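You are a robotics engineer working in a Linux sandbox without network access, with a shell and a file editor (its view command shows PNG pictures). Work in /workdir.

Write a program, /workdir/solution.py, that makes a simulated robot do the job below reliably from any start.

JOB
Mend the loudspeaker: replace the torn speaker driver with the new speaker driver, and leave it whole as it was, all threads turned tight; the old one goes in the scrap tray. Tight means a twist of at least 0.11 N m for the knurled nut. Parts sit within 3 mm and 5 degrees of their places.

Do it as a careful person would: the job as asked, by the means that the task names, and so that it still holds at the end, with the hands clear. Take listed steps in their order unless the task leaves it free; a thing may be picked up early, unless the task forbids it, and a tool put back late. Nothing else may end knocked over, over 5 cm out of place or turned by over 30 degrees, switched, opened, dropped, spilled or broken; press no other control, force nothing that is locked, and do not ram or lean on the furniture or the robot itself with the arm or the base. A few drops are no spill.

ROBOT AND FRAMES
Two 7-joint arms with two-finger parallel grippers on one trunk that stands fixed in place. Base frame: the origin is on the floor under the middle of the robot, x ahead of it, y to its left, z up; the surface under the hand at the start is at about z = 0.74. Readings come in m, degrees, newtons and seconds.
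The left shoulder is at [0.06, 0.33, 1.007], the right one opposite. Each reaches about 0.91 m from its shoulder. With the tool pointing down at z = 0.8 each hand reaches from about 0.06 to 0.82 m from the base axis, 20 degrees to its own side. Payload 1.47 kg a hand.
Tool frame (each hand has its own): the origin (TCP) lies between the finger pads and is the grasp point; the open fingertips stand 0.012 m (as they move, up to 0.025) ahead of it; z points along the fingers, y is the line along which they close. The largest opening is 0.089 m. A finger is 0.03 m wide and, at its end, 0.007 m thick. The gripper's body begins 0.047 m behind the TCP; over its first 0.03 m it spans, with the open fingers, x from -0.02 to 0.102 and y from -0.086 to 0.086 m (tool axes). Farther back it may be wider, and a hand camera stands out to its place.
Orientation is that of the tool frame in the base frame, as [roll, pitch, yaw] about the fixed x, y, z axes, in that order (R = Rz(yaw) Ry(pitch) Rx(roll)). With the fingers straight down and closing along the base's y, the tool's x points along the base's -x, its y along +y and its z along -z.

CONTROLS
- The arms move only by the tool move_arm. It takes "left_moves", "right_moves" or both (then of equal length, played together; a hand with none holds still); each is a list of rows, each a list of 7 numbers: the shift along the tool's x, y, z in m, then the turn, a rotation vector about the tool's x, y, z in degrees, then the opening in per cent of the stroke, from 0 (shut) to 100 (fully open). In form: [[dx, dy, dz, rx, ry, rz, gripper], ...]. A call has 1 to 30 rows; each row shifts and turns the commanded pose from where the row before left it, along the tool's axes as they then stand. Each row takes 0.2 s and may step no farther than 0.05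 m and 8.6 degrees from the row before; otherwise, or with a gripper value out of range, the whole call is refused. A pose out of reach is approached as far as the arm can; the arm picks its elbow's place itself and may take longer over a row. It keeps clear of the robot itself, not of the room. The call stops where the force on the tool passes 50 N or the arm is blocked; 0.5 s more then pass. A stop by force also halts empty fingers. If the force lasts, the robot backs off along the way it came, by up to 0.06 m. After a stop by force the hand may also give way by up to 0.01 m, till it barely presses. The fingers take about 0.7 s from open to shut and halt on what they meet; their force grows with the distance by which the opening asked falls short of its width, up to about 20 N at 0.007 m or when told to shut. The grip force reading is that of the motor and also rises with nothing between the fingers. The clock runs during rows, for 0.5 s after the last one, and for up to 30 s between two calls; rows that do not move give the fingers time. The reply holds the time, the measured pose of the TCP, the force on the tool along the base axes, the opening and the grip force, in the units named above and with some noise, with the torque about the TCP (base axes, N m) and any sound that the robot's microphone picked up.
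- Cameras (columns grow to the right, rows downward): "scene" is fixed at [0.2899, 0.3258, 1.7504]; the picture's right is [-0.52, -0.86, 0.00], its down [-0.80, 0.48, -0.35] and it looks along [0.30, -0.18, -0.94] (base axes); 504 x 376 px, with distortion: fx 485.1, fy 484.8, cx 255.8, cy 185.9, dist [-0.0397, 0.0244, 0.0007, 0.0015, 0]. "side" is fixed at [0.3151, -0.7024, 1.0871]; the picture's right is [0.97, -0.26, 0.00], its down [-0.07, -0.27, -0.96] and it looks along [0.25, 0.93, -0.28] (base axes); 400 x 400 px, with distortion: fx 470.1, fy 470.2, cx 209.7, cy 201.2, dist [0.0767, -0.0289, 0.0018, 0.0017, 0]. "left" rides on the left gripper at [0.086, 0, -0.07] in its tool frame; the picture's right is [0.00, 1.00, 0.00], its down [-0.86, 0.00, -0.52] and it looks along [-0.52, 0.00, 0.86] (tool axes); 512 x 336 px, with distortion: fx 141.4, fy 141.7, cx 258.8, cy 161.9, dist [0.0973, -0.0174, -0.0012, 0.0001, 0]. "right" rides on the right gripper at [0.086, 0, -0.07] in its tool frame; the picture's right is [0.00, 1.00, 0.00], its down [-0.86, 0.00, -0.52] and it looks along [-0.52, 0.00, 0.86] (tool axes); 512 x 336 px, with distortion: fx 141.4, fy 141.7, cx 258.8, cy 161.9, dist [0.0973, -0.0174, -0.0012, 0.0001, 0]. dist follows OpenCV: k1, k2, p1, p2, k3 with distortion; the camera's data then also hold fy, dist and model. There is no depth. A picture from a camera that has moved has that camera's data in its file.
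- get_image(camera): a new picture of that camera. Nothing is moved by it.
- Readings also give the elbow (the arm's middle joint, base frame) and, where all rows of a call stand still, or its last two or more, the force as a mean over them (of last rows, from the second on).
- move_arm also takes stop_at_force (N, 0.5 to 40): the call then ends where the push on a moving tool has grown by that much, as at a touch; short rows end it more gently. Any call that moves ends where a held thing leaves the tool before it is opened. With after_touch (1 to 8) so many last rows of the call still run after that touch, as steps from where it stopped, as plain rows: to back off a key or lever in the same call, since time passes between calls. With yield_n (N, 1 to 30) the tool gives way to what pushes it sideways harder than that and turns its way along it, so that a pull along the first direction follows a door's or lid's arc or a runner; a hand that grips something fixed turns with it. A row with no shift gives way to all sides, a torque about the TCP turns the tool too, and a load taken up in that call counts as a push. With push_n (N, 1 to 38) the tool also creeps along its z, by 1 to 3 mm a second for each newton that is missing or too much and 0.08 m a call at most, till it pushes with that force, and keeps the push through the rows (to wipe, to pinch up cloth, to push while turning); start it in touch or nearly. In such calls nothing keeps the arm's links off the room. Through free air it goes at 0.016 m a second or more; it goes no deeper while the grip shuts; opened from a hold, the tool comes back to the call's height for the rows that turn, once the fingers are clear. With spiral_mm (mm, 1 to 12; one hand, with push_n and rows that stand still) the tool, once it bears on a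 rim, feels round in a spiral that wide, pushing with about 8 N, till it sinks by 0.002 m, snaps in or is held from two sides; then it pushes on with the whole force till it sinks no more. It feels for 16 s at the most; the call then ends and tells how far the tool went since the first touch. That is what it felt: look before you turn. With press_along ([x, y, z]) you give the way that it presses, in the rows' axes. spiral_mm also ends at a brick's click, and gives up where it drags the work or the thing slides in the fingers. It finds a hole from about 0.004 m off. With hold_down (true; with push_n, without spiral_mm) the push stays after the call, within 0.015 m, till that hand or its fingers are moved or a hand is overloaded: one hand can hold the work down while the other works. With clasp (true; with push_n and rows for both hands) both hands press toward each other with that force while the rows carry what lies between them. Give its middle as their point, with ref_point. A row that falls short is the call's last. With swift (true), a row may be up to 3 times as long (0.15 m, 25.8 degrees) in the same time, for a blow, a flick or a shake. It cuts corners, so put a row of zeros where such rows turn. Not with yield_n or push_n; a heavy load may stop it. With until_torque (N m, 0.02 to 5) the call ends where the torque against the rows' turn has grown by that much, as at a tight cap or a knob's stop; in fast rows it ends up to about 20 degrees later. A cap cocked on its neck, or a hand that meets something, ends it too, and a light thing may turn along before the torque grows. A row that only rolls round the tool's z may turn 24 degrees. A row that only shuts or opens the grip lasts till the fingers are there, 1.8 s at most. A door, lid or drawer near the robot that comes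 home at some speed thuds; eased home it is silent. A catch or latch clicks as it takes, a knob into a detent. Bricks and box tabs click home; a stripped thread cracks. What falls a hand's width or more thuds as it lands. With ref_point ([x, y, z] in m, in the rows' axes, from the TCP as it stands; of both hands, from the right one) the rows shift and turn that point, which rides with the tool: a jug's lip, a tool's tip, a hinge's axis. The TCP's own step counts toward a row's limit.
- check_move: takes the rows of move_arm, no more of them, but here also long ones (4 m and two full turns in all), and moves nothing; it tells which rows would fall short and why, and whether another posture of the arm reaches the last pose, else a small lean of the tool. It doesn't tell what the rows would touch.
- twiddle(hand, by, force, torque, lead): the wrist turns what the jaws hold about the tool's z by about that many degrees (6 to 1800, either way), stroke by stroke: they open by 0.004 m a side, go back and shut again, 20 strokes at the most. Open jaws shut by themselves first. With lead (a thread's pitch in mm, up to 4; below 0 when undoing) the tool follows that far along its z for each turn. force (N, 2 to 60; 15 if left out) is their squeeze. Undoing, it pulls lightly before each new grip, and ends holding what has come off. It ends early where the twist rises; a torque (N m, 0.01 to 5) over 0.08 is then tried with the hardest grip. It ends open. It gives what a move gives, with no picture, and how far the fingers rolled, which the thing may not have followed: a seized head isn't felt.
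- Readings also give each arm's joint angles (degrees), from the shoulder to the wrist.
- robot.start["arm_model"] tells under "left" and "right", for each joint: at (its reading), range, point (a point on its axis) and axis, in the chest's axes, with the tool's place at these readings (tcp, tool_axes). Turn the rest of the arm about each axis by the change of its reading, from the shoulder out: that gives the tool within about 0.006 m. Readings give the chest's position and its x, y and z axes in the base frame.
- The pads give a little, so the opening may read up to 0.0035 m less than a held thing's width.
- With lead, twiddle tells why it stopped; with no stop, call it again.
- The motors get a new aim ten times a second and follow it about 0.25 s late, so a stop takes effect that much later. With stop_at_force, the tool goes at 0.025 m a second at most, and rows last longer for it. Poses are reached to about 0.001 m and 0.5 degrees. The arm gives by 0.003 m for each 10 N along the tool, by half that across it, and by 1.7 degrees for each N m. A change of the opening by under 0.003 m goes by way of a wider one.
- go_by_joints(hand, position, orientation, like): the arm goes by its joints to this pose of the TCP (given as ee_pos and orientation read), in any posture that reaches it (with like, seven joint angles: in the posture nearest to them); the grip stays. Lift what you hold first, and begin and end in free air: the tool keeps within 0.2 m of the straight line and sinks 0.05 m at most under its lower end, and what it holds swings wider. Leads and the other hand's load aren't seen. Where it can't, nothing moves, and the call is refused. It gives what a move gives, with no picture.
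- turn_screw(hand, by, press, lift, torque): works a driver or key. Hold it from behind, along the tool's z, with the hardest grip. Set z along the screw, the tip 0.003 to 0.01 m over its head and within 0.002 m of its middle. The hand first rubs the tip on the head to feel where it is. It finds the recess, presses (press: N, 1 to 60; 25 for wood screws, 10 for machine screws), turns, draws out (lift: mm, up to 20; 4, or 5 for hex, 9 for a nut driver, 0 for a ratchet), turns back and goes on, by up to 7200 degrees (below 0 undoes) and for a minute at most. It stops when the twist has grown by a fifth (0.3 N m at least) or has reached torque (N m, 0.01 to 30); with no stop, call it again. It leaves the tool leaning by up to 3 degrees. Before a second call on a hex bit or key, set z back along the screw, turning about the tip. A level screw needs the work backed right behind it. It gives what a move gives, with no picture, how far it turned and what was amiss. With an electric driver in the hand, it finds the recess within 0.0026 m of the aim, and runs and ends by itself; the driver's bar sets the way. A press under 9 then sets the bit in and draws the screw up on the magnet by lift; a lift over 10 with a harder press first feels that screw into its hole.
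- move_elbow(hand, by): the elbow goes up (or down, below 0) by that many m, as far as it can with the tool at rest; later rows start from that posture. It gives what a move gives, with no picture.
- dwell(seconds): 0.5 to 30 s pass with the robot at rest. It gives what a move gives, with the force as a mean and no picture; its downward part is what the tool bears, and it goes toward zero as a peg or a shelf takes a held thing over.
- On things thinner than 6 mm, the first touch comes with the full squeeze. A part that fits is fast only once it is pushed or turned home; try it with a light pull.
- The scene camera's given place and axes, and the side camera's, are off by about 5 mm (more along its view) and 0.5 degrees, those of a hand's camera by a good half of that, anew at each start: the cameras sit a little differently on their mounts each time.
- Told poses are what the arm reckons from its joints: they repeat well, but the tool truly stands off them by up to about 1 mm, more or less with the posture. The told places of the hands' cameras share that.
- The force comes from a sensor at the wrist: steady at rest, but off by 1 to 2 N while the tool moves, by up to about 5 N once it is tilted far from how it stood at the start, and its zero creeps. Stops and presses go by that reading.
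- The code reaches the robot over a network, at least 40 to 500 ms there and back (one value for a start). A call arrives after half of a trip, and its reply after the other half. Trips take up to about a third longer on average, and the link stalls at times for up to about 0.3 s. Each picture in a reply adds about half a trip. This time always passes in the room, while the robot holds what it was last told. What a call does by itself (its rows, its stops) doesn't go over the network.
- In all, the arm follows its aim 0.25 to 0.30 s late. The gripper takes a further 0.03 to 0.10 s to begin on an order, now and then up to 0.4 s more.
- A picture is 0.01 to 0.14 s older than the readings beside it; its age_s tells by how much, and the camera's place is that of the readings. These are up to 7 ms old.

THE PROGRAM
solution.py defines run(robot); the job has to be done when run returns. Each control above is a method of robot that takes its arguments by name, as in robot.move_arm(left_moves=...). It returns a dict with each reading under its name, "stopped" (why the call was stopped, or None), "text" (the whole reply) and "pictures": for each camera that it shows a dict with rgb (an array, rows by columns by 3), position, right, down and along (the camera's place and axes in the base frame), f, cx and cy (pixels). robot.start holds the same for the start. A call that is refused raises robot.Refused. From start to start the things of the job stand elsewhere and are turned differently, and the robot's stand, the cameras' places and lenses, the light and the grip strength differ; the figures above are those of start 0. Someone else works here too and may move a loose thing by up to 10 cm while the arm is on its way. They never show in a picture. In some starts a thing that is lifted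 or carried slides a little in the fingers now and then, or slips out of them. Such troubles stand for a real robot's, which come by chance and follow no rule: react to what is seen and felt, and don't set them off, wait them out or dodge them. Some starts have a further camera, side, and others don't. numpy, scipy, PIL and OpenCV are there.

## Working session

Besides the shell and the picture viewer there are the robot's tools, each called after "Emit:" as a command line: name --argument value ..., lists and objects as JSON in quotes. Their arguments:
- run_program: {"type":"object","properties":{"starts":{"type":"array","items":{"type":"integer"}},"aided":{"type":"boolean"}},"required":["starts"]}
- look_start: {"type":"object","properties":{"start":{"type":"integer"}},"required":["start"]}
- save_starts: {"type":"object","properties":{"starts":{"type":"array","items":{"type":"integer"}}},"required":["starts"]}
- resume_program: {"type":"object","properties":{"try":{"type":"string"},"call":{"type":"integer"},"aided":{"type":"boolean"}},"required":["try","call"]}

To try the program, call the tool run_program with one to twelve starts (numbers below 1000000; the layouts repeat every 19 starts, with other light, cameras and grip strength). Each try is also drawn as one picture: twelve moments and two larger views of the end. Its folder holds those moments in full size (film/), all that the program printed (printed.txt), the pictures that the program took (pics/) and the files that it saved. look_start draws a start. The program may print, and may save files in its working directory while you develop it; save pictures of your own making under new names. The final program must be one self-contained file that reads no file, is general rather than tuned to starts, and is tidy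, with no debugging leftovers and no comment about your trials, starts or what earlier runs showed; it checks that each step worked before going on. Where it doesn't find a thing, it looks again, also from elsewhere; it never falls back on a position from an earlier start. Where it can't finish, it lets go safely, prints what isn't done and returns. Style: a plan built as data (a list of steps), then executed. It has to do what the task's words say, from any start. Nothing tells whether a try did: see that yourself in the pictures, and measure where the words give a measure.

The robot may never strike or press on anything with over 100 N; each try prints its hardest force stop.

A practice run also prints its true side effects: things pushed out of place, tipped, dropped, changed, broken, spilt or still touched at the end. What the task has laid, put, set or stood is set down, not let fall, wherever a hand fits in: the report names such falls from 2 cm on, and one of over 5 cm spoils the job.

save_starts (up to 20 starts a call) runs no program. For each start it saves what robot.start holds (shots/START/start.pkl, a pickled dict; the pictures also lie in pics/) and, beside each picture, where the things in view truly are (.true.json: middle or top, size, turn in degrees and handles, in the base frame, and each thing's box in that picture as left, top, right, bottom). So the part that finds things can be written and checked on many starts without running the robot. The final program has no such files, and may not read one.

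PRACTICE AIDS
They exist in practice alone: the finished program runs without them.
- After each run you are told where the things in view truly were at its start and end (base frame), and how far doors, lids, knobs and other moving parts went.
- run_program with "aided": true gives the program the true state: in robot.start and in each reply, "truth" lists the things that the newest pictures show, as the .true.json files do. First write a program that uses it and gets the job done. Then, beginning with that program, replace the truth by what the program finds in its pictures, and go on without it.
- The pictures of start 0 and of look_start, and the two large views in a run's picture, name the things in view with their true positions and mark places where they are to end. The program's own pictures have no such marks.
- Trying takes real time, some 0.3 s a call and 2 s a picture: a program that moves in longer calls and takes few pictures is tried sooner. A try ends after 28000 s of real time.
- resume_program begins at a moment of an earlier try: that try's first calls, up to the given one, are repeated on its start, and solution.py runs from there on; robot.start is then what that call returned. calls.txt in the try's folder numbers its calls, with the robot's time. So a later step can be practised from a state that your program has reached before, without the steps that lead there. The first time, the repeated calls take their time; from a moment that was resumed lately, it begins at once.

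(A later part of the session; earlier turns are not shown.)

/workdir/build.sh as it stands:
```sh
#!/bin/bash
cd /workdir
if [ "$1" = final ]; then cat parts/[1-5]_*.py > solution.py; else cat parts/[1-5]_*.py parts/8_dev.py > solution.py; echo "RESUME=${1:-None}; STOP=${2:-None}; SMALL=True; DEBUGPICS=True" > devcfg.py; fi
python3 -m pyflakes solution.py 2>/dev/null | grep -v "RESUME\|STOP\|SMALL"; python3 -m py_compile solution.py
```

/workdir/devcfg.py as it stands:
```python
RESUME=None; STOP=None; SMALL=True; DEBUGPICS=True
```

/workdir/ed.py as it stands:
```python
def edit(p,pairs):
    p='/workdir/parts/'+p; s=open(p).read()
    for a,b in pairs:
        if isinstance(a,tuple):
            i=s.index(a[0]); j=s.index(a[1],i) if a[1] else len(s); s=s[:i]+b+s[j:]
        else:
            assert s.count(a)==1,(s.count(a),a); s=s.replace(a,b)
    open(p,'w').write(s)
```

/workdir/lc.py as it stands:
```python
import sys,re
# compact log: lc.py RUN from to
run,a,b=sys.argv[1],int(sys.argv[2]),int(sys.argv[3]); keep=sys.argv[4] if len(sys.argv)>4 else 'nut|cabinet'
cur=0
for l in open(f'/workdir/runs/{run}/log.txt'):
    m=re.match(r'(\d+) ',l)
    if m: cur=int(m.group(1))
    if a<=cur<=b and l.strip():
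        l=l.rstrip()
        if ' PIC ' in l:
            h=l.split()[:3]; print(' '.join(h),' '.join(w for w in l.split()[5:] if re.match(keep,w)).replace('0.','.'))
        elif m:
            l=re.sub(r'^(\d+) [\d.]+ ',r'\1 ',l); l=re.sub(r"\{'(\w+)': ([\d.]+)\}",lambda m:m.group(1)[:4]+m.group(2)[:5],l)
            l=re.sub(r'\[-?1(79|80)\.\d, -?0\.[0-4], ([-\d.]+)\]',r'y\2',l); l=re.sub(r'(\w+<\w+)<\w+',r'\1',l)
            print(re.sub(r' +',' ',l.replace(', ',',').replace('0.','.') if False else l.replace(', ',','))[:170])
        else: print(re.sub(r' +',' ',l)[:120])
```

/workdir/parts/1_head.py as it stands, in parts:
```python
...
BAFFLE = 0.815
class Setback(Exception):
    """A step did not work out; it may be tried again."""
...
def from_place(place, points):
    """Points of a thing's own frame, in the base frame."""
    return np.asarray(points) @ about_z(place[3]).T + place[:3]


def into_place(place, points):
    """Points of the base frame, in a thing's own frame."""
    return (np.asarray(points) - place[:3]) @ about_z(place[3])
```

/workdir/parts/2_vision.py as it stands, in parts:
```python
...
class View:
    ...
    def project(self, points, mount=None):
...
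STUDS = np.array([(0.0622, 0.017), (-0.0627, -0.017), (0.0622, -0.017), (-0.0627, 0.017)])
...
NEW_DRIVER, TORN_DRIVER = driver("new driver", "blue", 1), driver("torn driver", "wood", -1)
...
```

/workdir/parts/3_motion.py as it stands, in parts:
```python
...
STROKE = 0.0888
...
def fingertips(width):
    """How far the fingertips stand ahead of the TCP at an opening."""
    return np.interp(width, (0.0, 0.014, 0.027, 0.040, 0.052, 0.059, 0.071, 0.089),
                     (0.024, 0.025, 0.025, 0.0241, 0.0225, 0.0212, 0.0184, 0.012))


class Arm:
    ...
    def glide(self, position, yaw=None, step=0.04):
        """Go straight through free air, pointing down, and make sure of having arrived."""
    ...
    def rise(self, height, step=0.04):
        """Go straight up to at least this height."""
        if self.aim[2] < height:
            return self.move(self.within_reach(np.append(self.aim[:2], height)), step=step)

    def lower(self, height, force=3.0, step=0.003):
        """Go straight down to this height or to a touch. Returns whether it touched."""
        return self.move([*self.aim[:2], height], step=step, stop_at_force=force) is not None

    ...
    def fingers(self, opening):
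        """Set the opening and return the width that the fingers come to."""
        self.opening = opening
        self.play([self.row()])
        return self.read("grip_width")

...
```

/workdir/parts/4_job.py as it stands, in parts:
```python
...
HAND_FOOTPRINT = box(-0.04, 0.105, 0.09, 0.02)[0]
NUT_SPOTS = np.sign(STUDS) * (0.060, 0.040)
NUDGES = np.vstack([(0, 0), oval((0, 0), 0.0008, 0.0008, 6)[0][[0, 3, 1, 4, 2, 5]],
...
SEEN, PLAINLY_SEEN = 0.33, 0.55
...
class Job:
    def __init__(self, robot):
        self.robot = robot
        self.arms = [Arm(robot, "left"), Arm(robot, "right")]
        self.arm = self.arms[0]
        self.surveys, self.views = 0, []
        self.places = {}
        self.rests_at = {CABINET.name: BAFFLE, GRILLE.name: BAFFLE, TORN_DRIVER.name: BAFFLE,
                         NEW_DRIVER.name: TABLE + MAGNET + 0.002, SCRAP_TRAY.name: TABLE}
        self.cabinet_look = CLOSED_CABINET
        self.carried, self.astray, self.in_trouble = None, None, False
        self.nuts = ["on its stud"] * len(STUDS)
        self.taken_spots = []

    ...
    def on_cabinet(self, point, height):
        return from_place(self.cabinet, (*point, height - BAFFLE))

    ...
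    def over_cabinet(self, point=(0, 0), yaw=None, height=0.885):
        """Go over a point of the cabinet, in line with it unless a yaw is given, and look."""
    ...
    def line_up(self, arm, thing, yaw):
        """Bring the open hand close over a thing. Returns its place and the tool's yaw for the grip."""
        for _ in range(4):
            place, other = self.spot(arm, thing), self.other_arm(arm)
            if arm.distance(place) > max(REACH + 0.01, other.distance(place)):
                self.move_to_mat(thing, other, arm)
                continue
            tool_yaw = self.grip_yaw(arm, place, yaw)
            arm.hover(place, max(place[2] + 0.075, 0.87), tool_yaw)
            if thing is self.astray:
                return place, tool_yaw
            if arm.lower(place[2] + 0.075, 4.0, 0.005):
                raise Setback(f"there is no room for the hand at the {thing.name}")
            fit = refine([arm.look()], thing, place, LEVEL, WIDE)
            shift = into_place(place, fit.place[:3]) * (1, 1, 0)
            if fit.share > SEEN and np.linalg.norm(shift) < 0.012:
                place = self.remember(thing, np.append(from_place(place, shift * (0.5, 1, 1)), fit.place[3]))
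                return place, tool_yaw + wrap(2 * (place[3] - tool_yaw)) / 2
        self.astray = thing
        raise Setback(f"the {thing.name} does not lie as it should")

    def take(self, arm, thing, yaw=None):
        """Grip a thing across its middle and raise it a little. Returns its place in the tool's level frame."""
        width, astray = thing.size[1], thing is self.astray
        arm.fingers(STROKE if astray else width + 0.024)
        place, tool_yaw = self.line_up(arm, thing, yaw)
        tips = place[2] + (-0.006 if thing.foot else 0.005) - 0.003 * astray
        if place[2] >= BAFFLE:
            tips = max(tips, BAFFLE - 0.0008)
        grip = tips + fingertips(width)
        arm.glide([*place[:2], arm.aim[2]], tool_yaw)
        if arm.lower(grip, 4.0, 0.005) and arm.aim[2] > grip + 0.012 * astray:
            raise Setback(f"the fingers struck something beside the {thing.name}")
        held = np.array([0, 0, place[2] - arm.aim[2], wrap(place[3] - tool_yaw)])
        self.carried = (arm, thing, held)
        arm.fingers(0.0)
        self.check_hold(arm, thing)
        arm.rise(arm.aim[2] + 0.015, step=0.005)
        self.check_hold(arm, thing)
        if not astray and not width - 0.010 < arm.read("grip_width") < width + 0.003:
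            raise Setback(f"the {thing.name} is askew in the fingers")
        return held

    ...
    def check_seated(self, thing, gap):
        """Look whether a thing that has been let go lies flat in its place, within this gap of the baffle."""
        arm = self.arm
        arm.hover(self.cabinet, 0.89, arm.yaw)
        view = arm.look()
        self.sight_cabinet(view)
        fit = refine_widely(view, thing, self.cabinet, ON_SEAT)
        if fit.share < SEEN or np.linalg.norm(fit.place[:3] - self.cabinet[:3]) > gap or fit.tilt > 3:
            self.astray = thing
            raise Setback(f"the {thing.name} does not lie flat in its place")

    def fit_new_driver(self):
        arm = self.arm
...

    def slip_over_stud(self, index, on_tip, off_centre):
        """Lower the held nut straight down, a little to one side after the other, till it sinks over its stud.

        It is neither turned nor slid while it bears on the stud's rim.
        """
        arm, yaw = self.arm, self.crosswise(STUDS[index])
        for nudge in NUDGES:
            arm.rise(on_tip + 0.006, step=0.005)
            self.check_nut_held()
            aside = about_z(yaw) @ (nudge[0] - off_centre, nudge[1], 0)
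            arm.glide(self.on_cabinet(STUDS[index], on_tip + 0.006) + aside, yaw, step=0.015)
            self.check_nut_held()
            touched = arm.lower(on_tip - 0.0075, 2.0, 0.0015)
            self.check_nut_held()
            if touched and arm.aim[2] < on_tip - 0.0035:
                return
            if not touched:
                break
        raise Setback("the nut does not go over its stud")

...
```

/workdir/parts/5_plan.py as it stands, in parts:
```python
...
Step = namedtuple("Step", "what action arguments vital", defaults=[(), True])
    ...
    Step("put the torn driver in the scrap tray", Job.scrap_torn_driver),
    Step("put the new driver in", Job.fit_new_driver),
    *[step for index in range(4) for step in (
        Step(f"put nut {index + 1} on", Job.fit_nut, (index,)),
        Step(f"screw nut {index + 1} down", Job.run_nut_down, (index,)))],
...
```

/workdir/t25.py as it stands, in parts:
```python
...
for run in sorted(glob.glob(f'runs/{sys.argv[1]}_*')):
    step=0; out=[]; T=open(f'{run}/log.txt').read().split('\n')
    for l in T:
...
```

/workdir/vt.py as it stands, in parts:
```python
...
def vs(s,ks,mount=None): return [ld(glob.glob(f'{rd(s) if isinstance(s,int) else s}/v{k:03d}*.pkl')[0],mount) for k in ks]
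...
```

```bash
cd /workdir && python3 lc.py 037_start46 298 346 'new|cabinet'; ls runs/037_start46 | head -30
```

```text
298 PIC 25 cabinet:[([.586,.216,.783],-63.0,0)] new:[([.587,.535,.765],-75.0,0)]
 search torn driver [ 0.6007 -0.0586 0.774 -89.0629] 0.52 [ 0.6307 0.0584 0.774 -13.0629] 0.28
 refine torn driver [ 0.6011 -0.0587 0.7741 -88.9263] tilt 0.0 share 0.98
 refine torn driver [ 0.6333 0.0591 0.774 -14.9191] tilt 0.0 share 0.07
===== 8 put the new driver in after call 298
299 l fingers<take [0.5609,-0.0589,0.9196] y0.9 F [-0.23,-0.02,-0.19] T -0.01 w 0.0765 0.1
300 l glide<hover [0.5603,-0.0589,0.9204] y-44.1 F [0.1,-0.1,0.4] T -0.01 w 0.0765 0.1
301 l glide<hover [0.555,0.5241,0.9219] y15.5 F [-0.2,-0.3,0.3] T -0.01 w 0.0765 0.0
302 l travel<hover [0.555,0.5238,0.9228] y15.5 F [-0.2,0.1,0.4] T -0.01 w 0.0765 0.1
303 l look<glance [0.5548,0.5241,0.9224] y15.5 F [-0.24,0.14,0.15] T -0.01 w 0.0765 0.1
304 PIC 26 cabinet:[([.586,.216,.783],-63.0,0)] new:[([.587,.535,.765],-75.0,0)]
 search new driver [ 0.5875 0.5348 0.772 105.465 ] 0.99 [ 0.6355 0.5648 0.772 149.465 ] 0.47
 refine new driver [ 0.587 0.5352 0.7736 105.1158] tilt 0.0 share 0.94
 refine new driver [ 0.6297 0.5694 0.7718 149.3817] tilt 0.0 share 0.10
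 refine new driver [ 0.6426 0.5261 0.7719 67.724 ] tilt 0.0 share 0.11
 refine new driver [ 0.6582 0.4725 0.772 64.9435] tilt 0.0 share 0.07
305 l glide<hover [0.5543,0.5239,0.9224] y105.4 F [-0.2,-0.1,-0.1] T -0.01 w 0.0765 0.2
306 l glide<hover [0.5867,0.535,0.8711] y105.1 F [0.2,-0.1,0.2] T -0.01 w 0.0765 0.1
307 l lower<line_up stop4.0 [0.5872,0.5351,0.8483] y105.1 F [0.0,-0.3,0.0] T 0.0 w 0.0765 0.1
308 l look<line_up [0.5868,0.5353,0.8474] y105.1 F [-0.07,-0.38,0.1] T -0.02 w 0.0765 0.0
309 PIC 27 cabinet:[([.586,.216,.783],-63.0,0)] new:[([.587,.535,.765],-75.0,0)]
 refine new driver [ 0.5866 0.5351 0.7742 105.1119] tilt 0.0 share 0.97
310 l glide<take [0.5868,0.5353,0.8475] y105.1 F [0.0,-0.1,0.5] T -0.01 w 0.0765 0.0
311 l lower<take stop4.0 [0.5869,0.5347,0.7879] y105.1 F [0.1,-0.4,0.3] T -0.01 w 0.0765 0.2
312 l fingers<take [0.5869,0.5347,0.7882] y105.1 F [-0.05,-0.55,-0.07] T 0.0 w 0.0518 23.9
313 l rise<take [0.5861,0.535,0.8031] y105.1 F [-0.2,-0.1,-1.8] T -0.02 w 0.0518 23.4
314 l rise<carry [0.5862,0.535,0.9103] y105.1 F [-0.4,-0.1,-1.0] T -0.01 w 0.0518 23.7
315 l rise<hover [0.5863,0.5351,0.9101] y105.1 F [-0.23,-0.22,-1.37] T -0.02 w 0.0518 23.8
316 l glide<hover [0.5867,0.5343,0.9102] y-19.4 F [0.2,-0.3,-1.3] T -0.02 w 0.0518 23.6
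317 l glide<hover [0.4428,0.1769,0.9104] y-62.7 F [-0.1,0.0,-1.2] T -0.01 w 0.0518 24.3
318 l travel<hover [0.4431,0.1774,0.91] y-62.6 F [-0.1,-0.6,-1.0] T -0.01 w 0.0518 24.2
319 l look<sight_held [0.4431,0.1774,0.9101] y-62.6 F [-0.04,-0.27,-1.02] T 0.0 w 0.0518 23.3
320 PIC 28 cabinet:[([.586,.216,.783],-63.0,0)] new:[([.444,.177,.887],117.0,0)]
 refine new driver [ 0.443 0.1775 0.8964 -62.5445] tilt 0.4 share 0.98
 refine new driver [ 0.443 0.1775 0.8964 -62.5453] tilt 0.4 share 0.98
 refine cabinet [ 0.5718 0.2454 0.815 -62.4976] tilt 0.0 share 0.96
321 l glide<hover [0.5715,0.2442,0.9102] y-62.5 F [-0.1,-0.6,-1.5] T -0.01 w 0.0518 23.8
322 l glide<bring_over_seat [0.5714,0.2444,0.8703] y-62.6 F [-0.2,0.1,-1.5] T -0.01 w 0.0518 23.7
323 l look<sight_held [0.5716,0.2444,0.8708] y-62.6 F [-0.5,-0.01,-1.45] T -0.01 w 0.0518 23.6
324 PIC 29 cabinet:[([.586,.216,.783],-63.0,0)] new:[([.572,.244,.848],118.0,0)]
 refine new driver [ 0.5717 0.2445 0.8572 -62.6381] tilt 0.8 share 0.95
 refine new driver [ 0.5717 0.2445 0.8572 -62.6388] tilt 0.8 share 0.95
 refine cabinet [ 0.5712 0.2448 0.815 -62.5475] tilt 0.0 share 0.93
325 l glide<bring_over_seat [0.5712,0.2442,0.8485] y-62.6 F [-0.2,-0.2,-1.2] T -0.01 w 0.0518 24.2
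326 l look<sight_held [0.5709,0.2443,0.8484] y-62.6 F [-0.23,-0.07,-1.07] T -0.01 w 0.0518 24.1
327 PIC 30 cabinet:[([.586,.216,.783],-63.0,0)] new:[([.571,.245,.825],118.0,0)]
 refine new driver [ 0.571 0.2443 0.8349 -62.5105] tilt 0.6 share 0.97
 refine new driver [ 0.571 0.2443 0.8349 -62.5105] tilt 0.6 share 0.97
 refine cabinet [ 0.5712 0.2444 0.815 -62.6206] tilt 0.0 share 0.91
328 l glide<bring_over_seat [0.5714,0.2445,0.8441] y-62.6 F [0.1,-0.4,-1.0] T -0.01 w 0.0518 23.7
329 l lower<fit_new_driver stop2.5 [0.5717,0.2446,0.8376] y-62.6 F [-0.4,0.5,-0.1] T -0.02 w 0.0518 23.8 row 6 TOUCH
330 l fit_new_driver<action push4 [0.5698,0.2452,0.8377] y-62.7 F [-0.78,-0.05,2.6] T -0.02 w 0.0518 24.0 row 3 it sank and bears again,or is held from two sides ['the le
331 l rise<fit_new_driver [0.5694,0.2456,0.8462] y-62.7 F [-0.3,-0.2,-1.2] T -0.03 w 0.0518 24.0
332 l look<sight_held [0.5697,0.2453,0.8466] y-62.7 F [-0.36,-0.06,-1.49] T -0.01 w 0.0518 23.9
333 PIC 31 cabinet:[([.586,.216,.783],-63.0,0)] new:[([.57,.245,.824],117.0,0)]
 refine new driver [ 0.5698 0.2453 0.8331 -62.6079] tilt 0.4 share 0.98
 refine new driver [ 0.5698 0.2453 0.8331 -62.6083] tilt 0.4 share 0.98
 refine cabinet [ 0.5711 0.2446 0.815 -62.5972] tilt 0.0 share 0.90
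334 l glide<bring_over_seat [0.5709,0.2447,0.848] y-62.7 F [0.0,0.2,-1.6] T -0.02 w 0.0518 23.9
335 l look<sight_held [0.5711,0.2448,0.8483] y-62.7 F [-0.07,0.06,-1.32] T -0.02 w 0.0518 24.0
336 PIC 32 cabinet:[([.586,.216,.783],-63.0,0)] new:[([.571,.245,.825],117.0,0)]
 refine new driver [ 0.5711 0.2448 0.8348 -62.6226] tilt 0.8 share 0.98
 refine new driver [ 0.5711 0.2448 0.8348 -62.6239] tilt 0.8 share 0.98
 refine cabinet [ 0.5713 0.2447 0.815 -62.5805] tilt 0.0 share 0.90
337 l glide<bring_over_seat [0.5715,0.2447,0.8441] y-62.7 F [0.1,-0.5,-1.0] T -0.01 w 0.0518 24.0
338 l lower<fit_new_driver stop2.5 [0.5714,0.2447,0.8374] y-62.7 F [-0.2,0.0,-0.2] T -0.02 w 0.0518 24.2 row 6 TOUCH
339 l fingers<let_go [0.5715,0.2447,0.8375] y-62.7 F [-0.2,-0.12,0.02] T -0.02 w 0.0701 0.0
340 l rise<let_go [0.5708,0.2448,0.8874] y-62.7 F [-0.3,-0.2,-0.4] T -0.01 w 0.0701 0.0
341 l rise<hover [0.5715,0.2444,0.8909] y-62.7 F [0.0,-0.3,-0.3] T 0.0 w 0.0701 0.0
342 l travel<hover [0.5712,0.2441,0.8904] y-62.7 F [0.1,-0.2,0.0] T 0.0 w 0.0701 0.1
343 l look<check_seated [0.5713,0.2444,0.8905] y-62.7 F [-0.09,-0.16,0.17] T 0.0 w 0.0701 0.0
344 PIC 33 cabinet:[([.586,.216,.783],-63.0,0)] new:[([.572,.245,.806],117.0,0)]
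 refine cabinet [ 0.5715 0.2446 0.815 -62.6212] tilt 0.0 share 0.93
 refine new driver [ 0.572 0.2449 0.8155 -63.1479] tilt 0.6 share 0.78
 refine new driver [ 0.572 0.2449 0.8155 -63.1486] tilt 0.6 share 0.77
===== 9 put nut 1 on after call 344
345 l fingers<fit_nut [0.5713,0.2444,0.8905] y-62.7 F [-0.11,-0.07,0.08] T 0.0 w 0.0259 0.1
346 l glide<hover [0.5715,0.2445,0.8907] y30.1 F [-0.2,-0.3,0.2] T -0.01 w 0.0259 0.2
calls.txt
film
film.png
log.txt
pics
printed.txt
solution.py
state00.pkl
state01.pkl
state02.pkl
state03.pkl
state04.pkl
state05.pkl
state06.pkl
state07.pkl
state08.pkl
state09.pkl
state10.pkl
state11.pkl
state12.pkl
state13.pkl
state14.pkl
state15.pkl
state16.pkl
state17.pkl
state18.pkl
state19.pkl
state20.pkl
state21.pkl
state22.pkl
```

```bash
cd /workdir && grep -H "left the tool" runs/*/log.txt | cut -c1-150 | sed 's/runs\///; s/\/log.txt//' | awk '{print $1,$4,$5,$6,$7}' | head -30; echo; ls -d runs/03[0-7]* | sed 's/runs\///' | tr '\n' ' '
```

```text
029_start26:203 look<dev_pics<action [0.5153, 0.249, 0.8659]
029_start30:57 rise<carry<set_down [0.6537, 0.0736, 0.9107]
032_start23:76 rise<experiment [0.4786, 0.1985, 0.8781]
032_start23:153 rise<experiment [0.4783, 0.1978, 0.8782]
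032_start23:193 rise<experiment [0.4784, 0.1976, 0.8746]
032_start23:232 rise<experiment [0.4803, 0.1979, 0.8776]
033_start31:467 glide<hover<experiment [0.558, 0.0487, 0.8897]
036_start29:384 glide<fit_nut<action [0.6529, 0.1006, 0.8758]
036_start29:!!!!! arm was stopped in
036_start34:371 rise<carry<set_down [0.5404, -0.1679, 0.9103]
037_start26:58 rise<carry<set_down [0.5671, 0.2596, 0.9108]
037_start26:191 look<dev_pics<action [0.5613, 0.3291, 0.866]
037_start42:313 glide<hover<carry [0.3826, 0.3244, 0.9112]
037_start42:!!!!! arm was stopped in

030_start31 031_start31 032_start23 033_start31 034_start31 035_start30 036_start24 036_start26 036_start29 036_start31 036_start33 036_start34 036_start35 036_start36 036_start37 036_start38 036_start39 036_start40 037_start26 037_start29 037_start35 037_start36 037_start38 037_start41 037_start42 037_start43 037_start44 037_start45 037_start46 037_start47 
```

```bash
cd /workdir && cp -r parts parts_bak4 && python3 lc.py 037_start46 262 286 'torn|cabinet' | cut -c1-150; grep -h "take" runs/037_start{29,35,36,38,41,43,44,45,47}/log.txt | grep "fingers<take" | grep -v "w 0.0[78]" | awk '{print $5,$6,$7,$12,$13,$14,$18,$19}' | head -40
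```

```text
262 l load<nut_is_caught [0.5579,0.3077,0.8586] y141.3 F [0.01,0.06,-0.12] T -0.01 w 0.0131 24.0
263 l rise<park_nut [0.5576,0.3079,0.8657] y141.3 F [0.1,-0.5,0.1] T -0.01 w 0.0131 24.0
264 l glide<park_nut [0.5578,0.3076,0.8659] y26.5 F [-0.2,0.4,-0.1] T -0.01 w 0.0131 23.8
265 l glide<park_nut [0.5795,0.3156,0.8662] y27.1 F [0.0,-0.1,0.3] T 0.01 w 0.0131 24.2
266 l lower<park_nut stop1.5 [0.5794,0.3159,0.8475] y27.1 F [0.0,-0.2,0.4] T 0.0 w 0.0131 23.2 row 12 TOUCH
267 l fingers<release_nut [0.5793,0.3159,0.8474] y27.1 F [-0.09,-0.19,0.2] T 0.0 w 0.0224 0.1
268 l rise<release_nut [0.5792,0.3159,0.8801] y27.1 F [-0.9,0.4,-0.7] T 0.0 w 0.0224 0.0
===== 7 put the torn driver in the scrap tray after call 268
269 l rise<hover [0.5791,0.3157,0.9093] y27.1 F [-0.3,0.0,-0.3] T 0.0 w 0.0224 0.0
270 l glide<hover [0.5705,-0.0584,0.9198] y1.1 F [0.1,0.7,0.1] T -0.01 w 0.0224 0.1
271 l look<glance [0.5699,-0.0585,0.9197] y1.1 F [0.0,0.19,0.24] T -0.01 w 0.0224 0.1
272 PIC 21 cabinet:[([.586,.216,.783],-63.0,0)] torn:[([.572,.245,.806],-63.0,0)]
 search scrap tray [ 0.5982 -0.0608 0.74 91.1675] 1.00 [ 0.6042 -0.0308 0.74 91.1675] 0.58
 refine scrap tray [ 0.6007 -0.0586 0.7405 90.9371] tilt 0.0 share 0.97
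 refine scrap tray [ 0.6003 -0.0358 0.7407 90.9326] tilt 0.0 share 0.43
 refine scrap tray [ 0.6012 -0.0886 0.7407 90.9309] tilt 0.0 share 0.42
 refine scrap tray [ 0.5652 -0.0241 0.74 0.9152] tilt 0.0 share 0.54
273 l fingers<take [0.5699,-0.0585,0.9197] y1.1 F [-0.17,0.13,0.15] T -0.01 w 0.0762 0.0
274 l glide<hover [0.5354,0.226,0.9653] y27.5 F [0.2,0.0,0.0] T -0.01 w 0.0762 0.0
275 l look<glance [0.5358,0.2259,0.9651] y27.4 F [0.13,0.02,0.14] T -0.01 w 0.0762 0.1
276 PIC 22 cabinet:[([.586,.216,.783],-63.0,0)] torn:[([.572,.245,.806],-63.0,0)]
 search torn driver [ 0.5746 0.2441 0.815 -66.6182] 0.72 [ 0.6016 0.2951 0.815 -62.6182] 0.34
 refine torn driver [ 0.5717 0.2448 0.8144 -62.5617] tilt 0.0 share 0.95
 refine torn driver [ 0.6004 0.298 0.8151 -65.7862] tilt 0.0 share 0.15
 refine torn driver [ 0.5452 0.2565 0.8149 13.8607] tilt 0.0 share 0.16
 refine torn driver [ 0.5886 0.3257 0.815 -62.6905] tilt 0.0 share 0.12
277 l glide<hover [0.5357,0.2259,0.9652] y-65.7 F [0.1,-0.1,0.1] T -0.01 w 0.0762 0.0
278 l glide<hover [0.5716,0.2451,0.8891] y-62.4 F [-0.4,0.2,0.3] T -0.02 w 0.0762 0.1
279 l lower<line_up stop4.0 [0.5716,0.2449,0.89] y-62.5 F [-0.46,-0.05,0.13] T -0.01 w 0.0762 0.2
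280 l look<line_up [0.5716,0.2449,0.89] y-62.5 F [-0.41,-0.04,0.12] T -0.01 w 0.0762 0.1
281 PIC 23 cabinet:[([.586,.216,.783],-63.0,0)] torn:[([.572,.245,.806],-63.0,0)]
 refine torn driver [ 0.5716 0.2449 0.8156 -62.73 ] tilt 0.0 share 0.80
282 l glide<take [0.5716,0.2449,0.89] y-62.5 F [-0.3,0.0,0.3] T -0.01 w 0.0762 0.1
283 l lower<take stop4.0 [0.5713,0.2449,0.8368] y-62.5 F [-0.1,-0.1,0.0] T -0.01 w 0.0762 0.0
284 l fingers<take [0.5712,0.245,0.8373] y-62.6 F [-0.37,0.13,0.64] T -0.01 w 0.0518 23.4
285 l rise<take [0.5714,0.2452,0.8525] y-62.6 F [-0.3,0.1,-1.2] T -0.01 w 0.0518 24.2
286 l rise<carry [0.5707,0.2452,0.9104] y-62.6 F [-0.4,-0.1,-1.3] T -0.02 w 0.0518 23.8
[0.6239, 0.1575, 0.8415] [0.34, 0.07, 0.38] 0.0592 27.7
[0.6237, 0.1578, 0.8377] [-0.03, -0.19, 1.12] 0.052 27.6
[0.4242, -0.1856, 0.7861] [-0.37, -1.02, 0.35] 0.052 27.9
[0.4868, 0.2132, 0.7889] [-0.6, -0.04, 2.63] 0.052 27.9
[0.4558, 0.0051, 0.7665] [-0.37, 0.07, 0.76] 0.0592 27.5
[0.5161, 0.0714, 0.8418] [-0.09, -0.74, -0.16] 0.0592 27.4
[0.5176, 0.0714, 0.8375] [-0.37, -0.83, 1.65] 0.052 27.8
[0.6623, 0.312, 0.7884] [-0.38, -0.52, -0.05] 0.052 27.1
[0.3948, -0.0802, 0.7663] [-0.49, 0.09, 0.43] 0.0588 27.9
[0.5269, 0.1724, 0.8419] [0.18, 0.41, 0.23] 0.0589 27.6
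[0.5275, 0.1732, 0.8423] [-0.43, 0.51, 2.81] 0.0441 27.9
[0.4653, -0.136, 0.7859] [-0.07, -0.33, 0.07] 0.0521 28.4
[0.7426, 0.2985, 0.7897] [0.27, 0.52, 0.12] 0.0521 27.6
[0.5058, 0.421, 0.7668] [-0.02, 0.45, 0.39] 0.0593 27.5
[0.6064, 0.1803, 0.8424] [-0.31, 0.07, 0.04] 0.0592 27.2
[0.606, 0.1806, 0.8379] [-1.28, -0.41, 0.25] 0.052 27.7
[0.4449, -0.0704, 0.7863] [-0.23, 0.03, 0.62] 0.052 27.1
[0.5484, 0.4771, 0.7894] [-1.03, -0.31, -0.13] 0.052 27.7
[0.4507, 0.2849, 0.767] [-1.11, -0.06, -0.08] 0.0588 27.9
[0.6378, 0.1821, 0.8408] [-0.25, -0.36, 0.46] 0.0592 21.4
[0.6364, 0.1827, 0.8371] [-0.2, -0.33, -0.21] 0.052 21.5
[0.4844, -0.0555, 0.7868] [1.14, 0.03, 1.26] 0.052 22.4
[0.7719, 0.4269, 0.7885] [-0.84, -0.2, -0.19] 0.052 22.5
[0.495, 0.3045, 0.7664] [0.38, 0.37, -0.11] 0.0592 21.8
[0.59, 0.2213, 0.8414] [0.08, 0.1, 0.35] 0.0588 27.5
[0.5894, 0.2207, 0.8378] [-0.13, -0.06, 0.34] 0.0522 28.3
[0.5519, 0.4435, 0.7884] [-0.04, 0.01, 0.05] 0.0522 27.2
[0.4008, 0.0307, 0.7864] [-0.31, 0.04, 0.07] 0.0522 27.9
[0.4162, 0.2752, 0.7665] [-0.25, -0.21, -0.21] 0.0592 27.6
[0.5871, 0.2218, 0.8415] [-0.13, -0.1, -0.3] 0.0592 28.0
[0.5855, 0.2221, 0.8419] [-0.34, 0.02, -0.31] 0.0592 27.7
[0.6811, 0.1613, 0.8413] [-0.55, 0.37, 0.78] 0.0591 21.3
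[0.6803, 0.1608, 0.8379] [0.26, 0.1, 0.68] 0.052 21.3
[0.5176, -0.0872, 0.7871] [-0.09, -0.65, 3.16] 0.052 20.7
[0.633, 0.4945, 0.7881] [-0.17, 0.33, 0.86] 0.052 20.8
[0.5205, -0.0854, 0.7862] [0.21, 0.21, 0.7] 0.052 20.7
[0.5143, 0.2544, 0.7662] [-0.23, 0.41, 0.99] 0.0591 20.6
[0.6802, 0.1609, 0.8419] [0.05, 0.26, 0.59] 0.0591 20.6
[0.4821, 0.3364, 0.7662] [-0.25, 0.11, 0.9] 0.0591 21.6
[0.6796, 0.1618, 0.8409] [-0.16, 0.14, 1.13] 0.0591 20.5
```

```bash
cd /workdir && grep -n "===== 7" runs/037_start36/log.txt; n=$(grep -m1 "===== 7" runs/037_start36/log.txt | awk '{print $NF}'); python3 lc.py 037_start36 $((n+8)) $((n+24)) 'torn' | cut -c1-190 | grep -v "share 0.[012]"
```

```text
323:===== 7 put the torn driver in the scrap tray after call 262
270 l glide<hover [0.5277,0.1728,0.8914] y-57.1 F [-0.4,0.0,0.0] T 0.0 w 0.076 0.0
271 l travel<hover [0.5271,0.1726,0.8915] y-57.2 F [0.2,0.2,-0.2] T 0.01 w 0.076 0.0
272 l lower<line_up stop4.0 [0.5271,0.1727,0.8913] y-57.2 F [0.37,0.09,0.08] T 0.01 w 0.076 0.1
273 l look<line_up [0.5271,0.1727,0.8913] y-57.2 F [0.31,0.09,0.09] T 0.01 w 0.076 0.1
274 PIC 22 torn:[([.527,.173,.806],-57.0,0)]
 refine torn driver [ 0.5269 0.1727 0.8156 -57.3549] tilt 0.0 share 0.82
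275 l glide<take [0.5271,0.1727,0.8913] y-57.2 F [0.4,0.2,0.1] T 0.01 w 0.076 0.0
276 l lower<take stop4.0 [0.5269,0.1727,0.8386] y-57.2 F [0.0,0.2,0.3] T 0.01 w 0.076 0.1
277 l fingers<take [0.5275,0.1732,0.8423] y-57.3 F [-0.43,0.51,2.81] T 0.0 w 0.0441 27.9 row 1 the force on the tool passed its limit at 50 N (the readings are from after
278 l rise<take [0.5279,0.1737,0.8565] y-57.2 F [0.4,0.2,-1.5] T 0.0 w 0.0441 27.6
279 l rise<carry [0.5278,0.1732,0.9101] y-57.2 F [0.1,0.1,-1.5] T 0.01 w 0.0441 27.5
280 l glide<hover [0.4664,-0.1351,0.9103] y-89.8 F [0.6,0.2,-1.7] T 0.01 w 0.0441 27.7
281 l glide<hover [0.4667,-0.1349,0.91] y-89.8 F [0.11,0.17,-1.46] T 0.01 w 0.0441 28.2
282 l travel<hover [0.4656,-0.135,0.9116] y-89.8 F [0.0,-0.1,-1.6] T 0.0 w 0.0441 27.9
283 l glide<set_down [0.4652,-0.135,0.8427] y-89.8 F [0.3,0.1,-1.4] T 0.01 w 0.0441 27.9
284 l lower<set_down stop2.5 [0.4651,-0.1348,0.7973] y-89.8 F [-0.2,0.1,0.6] T 0.0 w 0.0441 28.4 row 13 TOUCH
285 l fingers<let_go [0.4651,-0.1348,0.7973] y-89.8 F [0.04,0.24,0.34] T 0.01 w 0.0623 0.0
286 l rise<let_go [0.4653,-0.1351,0.8468] y-89.8 F [0.0,0.2,-0.1] T 0.01 w 0.0623 0.0
```

```bash
cd /workdir && cat > e_.py <<'EOF'
from ed import edit
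edit('4_job.py',[
("NUT_SPOTS = np.sign(STUDS) * (0.060, 0.040)","NUT_SPOTS = np.sign(STUDS) * (0.049, 0.040)"),
("""            shift = into_place(place, fit.place[:3]) * (1, 1, 0)
            if fit.share > SEEN and np.linalg.norm(shift) < 0.012:
""","""            shift = into_place(place, fit.place[:3]) * (1, 1, place[2] < BAFFLE and thing.foot > 0)
            if fit.share > SEEN and np.linalg.norm(shift) < 0.012:
"""),
(("    def take(self, arm, thing, yaw=None):","        held = np.array([0, 0, place[2] - arm.aim[2]"),
'''    def straddle_plate(self, arm):
        """Lower the fingers on either side of the plate of a driver in the cabinet, till they stand on the baffle."""
        arm.fingers(NEW_DRIVER.size[1] + 0.009)
        height = BAFFLE + fingertips(arm.opening)
        struck = arm.lower(height + 0.007, 4.0, 0.005)
        if struck or not arm.lower(height - 0.005, 2.0, 0.0015) or arm.aim[2] > height + 0.0025:
            raise Setback("the fingers do not get down beside the driver")

    def take(self, arm, thing, yaw=None):
        """Grip a thing across its middle and raise it a little. Returns its place in the tool's level frame."""
        width, astray = thing.size[1], thing is self.astray
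        arm.fingers(STROKE if astray else width + 0.024)
        place, tool_yaw = self.line_up(arm, thing, yaw)
        tips = place[2] + (-0.005 if thing.foot else 0.005) - 0.003 * astray
        if place[2] >= BAFFLE:
            tips = max(tips, BAFFLE - 0.0008)
        grip = tips + fingertips(width)
        arm.glide([*place[:2], arm.aim[2]], tool_yaw)
        if thing.foot and place[2] == BAFFLE:
            self.straddle_plate(arm)
        elif arm.lower(grip, 4.0, 0.005) and arm.aim[2] > grip + 0.012 * astray:
            raise Setback(f"the fingers struck something beside the {thing.name}")
'''),
("""            raise Setback(f"the {thing.name} does not lie flat in its place")
""","""            raise Setback(f"the {thing.name} does not lie flat in its place")
        return fit.place
"""),
("""    def slip_over_stud(""",'''    def square_new_driver(self):
        """Shut the fingers on each end of the plate and the block next to it, so that the grille will clear it."""
        arm, (length, width) = self.arm, NEW_DRIVER.size
        for end in (-1, 1):
            arm.fingers(width + 0.009)
            self.over_cabinet((0.078 * end, 0))
            arm.glide(self.on_cabinet((0.078 * end, 0), BAFFLE + 0.045))
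            self.straddle_plate(arm)
            arm.fingers(width - 0.004)
            arm.fingers(width + 0.009)
        arm.rise(0.88)
        ends = from_place(self.check_seated(NEW_DRIVER, 0.003), [(length / 2, 0, 0), (-length / 2, 0, 0)])
        if np.abs(into_place(self.cabinet, ends)[:, 1]).max() > 0.0009:
            raise Setback("the new driver does not lie square")

    def slip_over_stud('''),
])
edit('5_plan.py',[("""    Step("put the new driver in", Job.fit_new_driver),
""","""    Step("put the new driver in", Job.fit_new_driver),
    Step("square the new driver", Job.square_new_driver, vital=False),
""")])
EOF
python3 e_.py && ./build.sh "('037_start44',9)" 10; cat devcfg.py; grep "===== 9" runs/037_start44/log.txt;  grep "===== 9" runs/037_start43/log.txt
```

```text
RESUME=('037_start44',9); STOP=10; SMALL=True; DEBUGPICS=True
===== 9 put nut 1 on after call 466
===== 9 put nut 1 on after call 412
```

```bash
cd /workdir && cat > e_.py <<'EOF'
from ed import edit
edit('4_job.py',[
("""        arm = self.arm
        held = self.take(arm, NEW_DRIVER)
""","""        if self.rests_at[NEW_DRIVER.name] == BAFFLE:
            return
        arm = self.arm
        held = self.take(arm, NEW_DRIVER)
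"""),
("""        arm, (length, width) = self.arm, NEW_DRIVER.size
""","""        self.fit_new_driver()
        arm, (length, width) = self.arm, NEW_DRIVER.size
"""),
])
edit('5_plan.py',[("Job.square_new_driver, vital=False)","Job.square_new_driver)")])
EOF
python3 e_.py; ls runs/036_start34/v0[23]* runs/037_start42/v0[23]* | xargs -n1 basename | tr '\n' ' '
cat > t30.py <<'EOF'
from vt import *
ims=[]
for run,ks in (('runs/036_start34',[29,30,35]),('runs/037_start42',[28,30,31])):
    row=[]
    for v in vs(run,ks):
        t=[x for n,l in v.truth.items() if 'driver' in n for x in l if x['tilt']>30]
        c=np.array(t[0]['centre']) if t else np.array([.54,.48,.76]); print(v.d['side'],t and (t[0]['centre'],t[0]['yaw'],t[0]['tilt']), v.position)
        p=v.project(c); im=cv2.getRectSubPix(np.ascontiguousarray(v.raw),(170,130),tuple(map(float,p)))
        row.append(cv2.resize(im,None,fx=3,fy=3,interpolation=cv2.INTER_CUBIC))
    ims.append(np.hstack(row))
cv2.imwrite('o30.png',np.vstack(ims)[...,::-1])
EOF
python3 t30.py
```

```text
v020_left.pkl v021_left.pkl v022_left.pkl v023_right.pkl v024_right.pkl v025_right.pkl v026_left.pkl v027_scene.pkl v028_left.pkl v029_left.pkl v030_right.pkl v031_left.pkl v032_left.pkl v033_scene.pkl v034_left.pkl v035_right.pkl v036_left.pkl v037_left.pkl v038_scene.pkl v039_right.pkl v020_left.pkl v021_left.pkl v022_left.pkl v023_left.pkl v024_left.pkl v025_left.pkl v026_left.pkl v027_left.pkl v028_left.pkl v029_scene.pkl v030_left.pkl v031_left.pkl v032_right.pkl v033_left.pkl v034_left.pkl v035_scene.pkl v036_right.pkl v037_left.pkl v038_left.pkl v039_scene.pkl left ([0.58, -0.174, 0.763], -102.0, 75) [ 0.59 -0.17  1.04]
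right ([0.58, -0.174, 0.763], -102.0, 75) [ 0.52 -0.39  1.13]
right ([0.58, -0.174, 0.763], -102.0, 75) [ 0.45 -0.11  1.13]
left ([0.539, 0.482, 0.768], -83.0, 158) [0.4  0.41 0.98]
left ([0.539, 0.482, 0.768], -83.0, 158) [0.52 0.18 1.04]
left ([0.539, 0.482, 0.768], -83.0, 158) [0.43 0.32 1.04]
```

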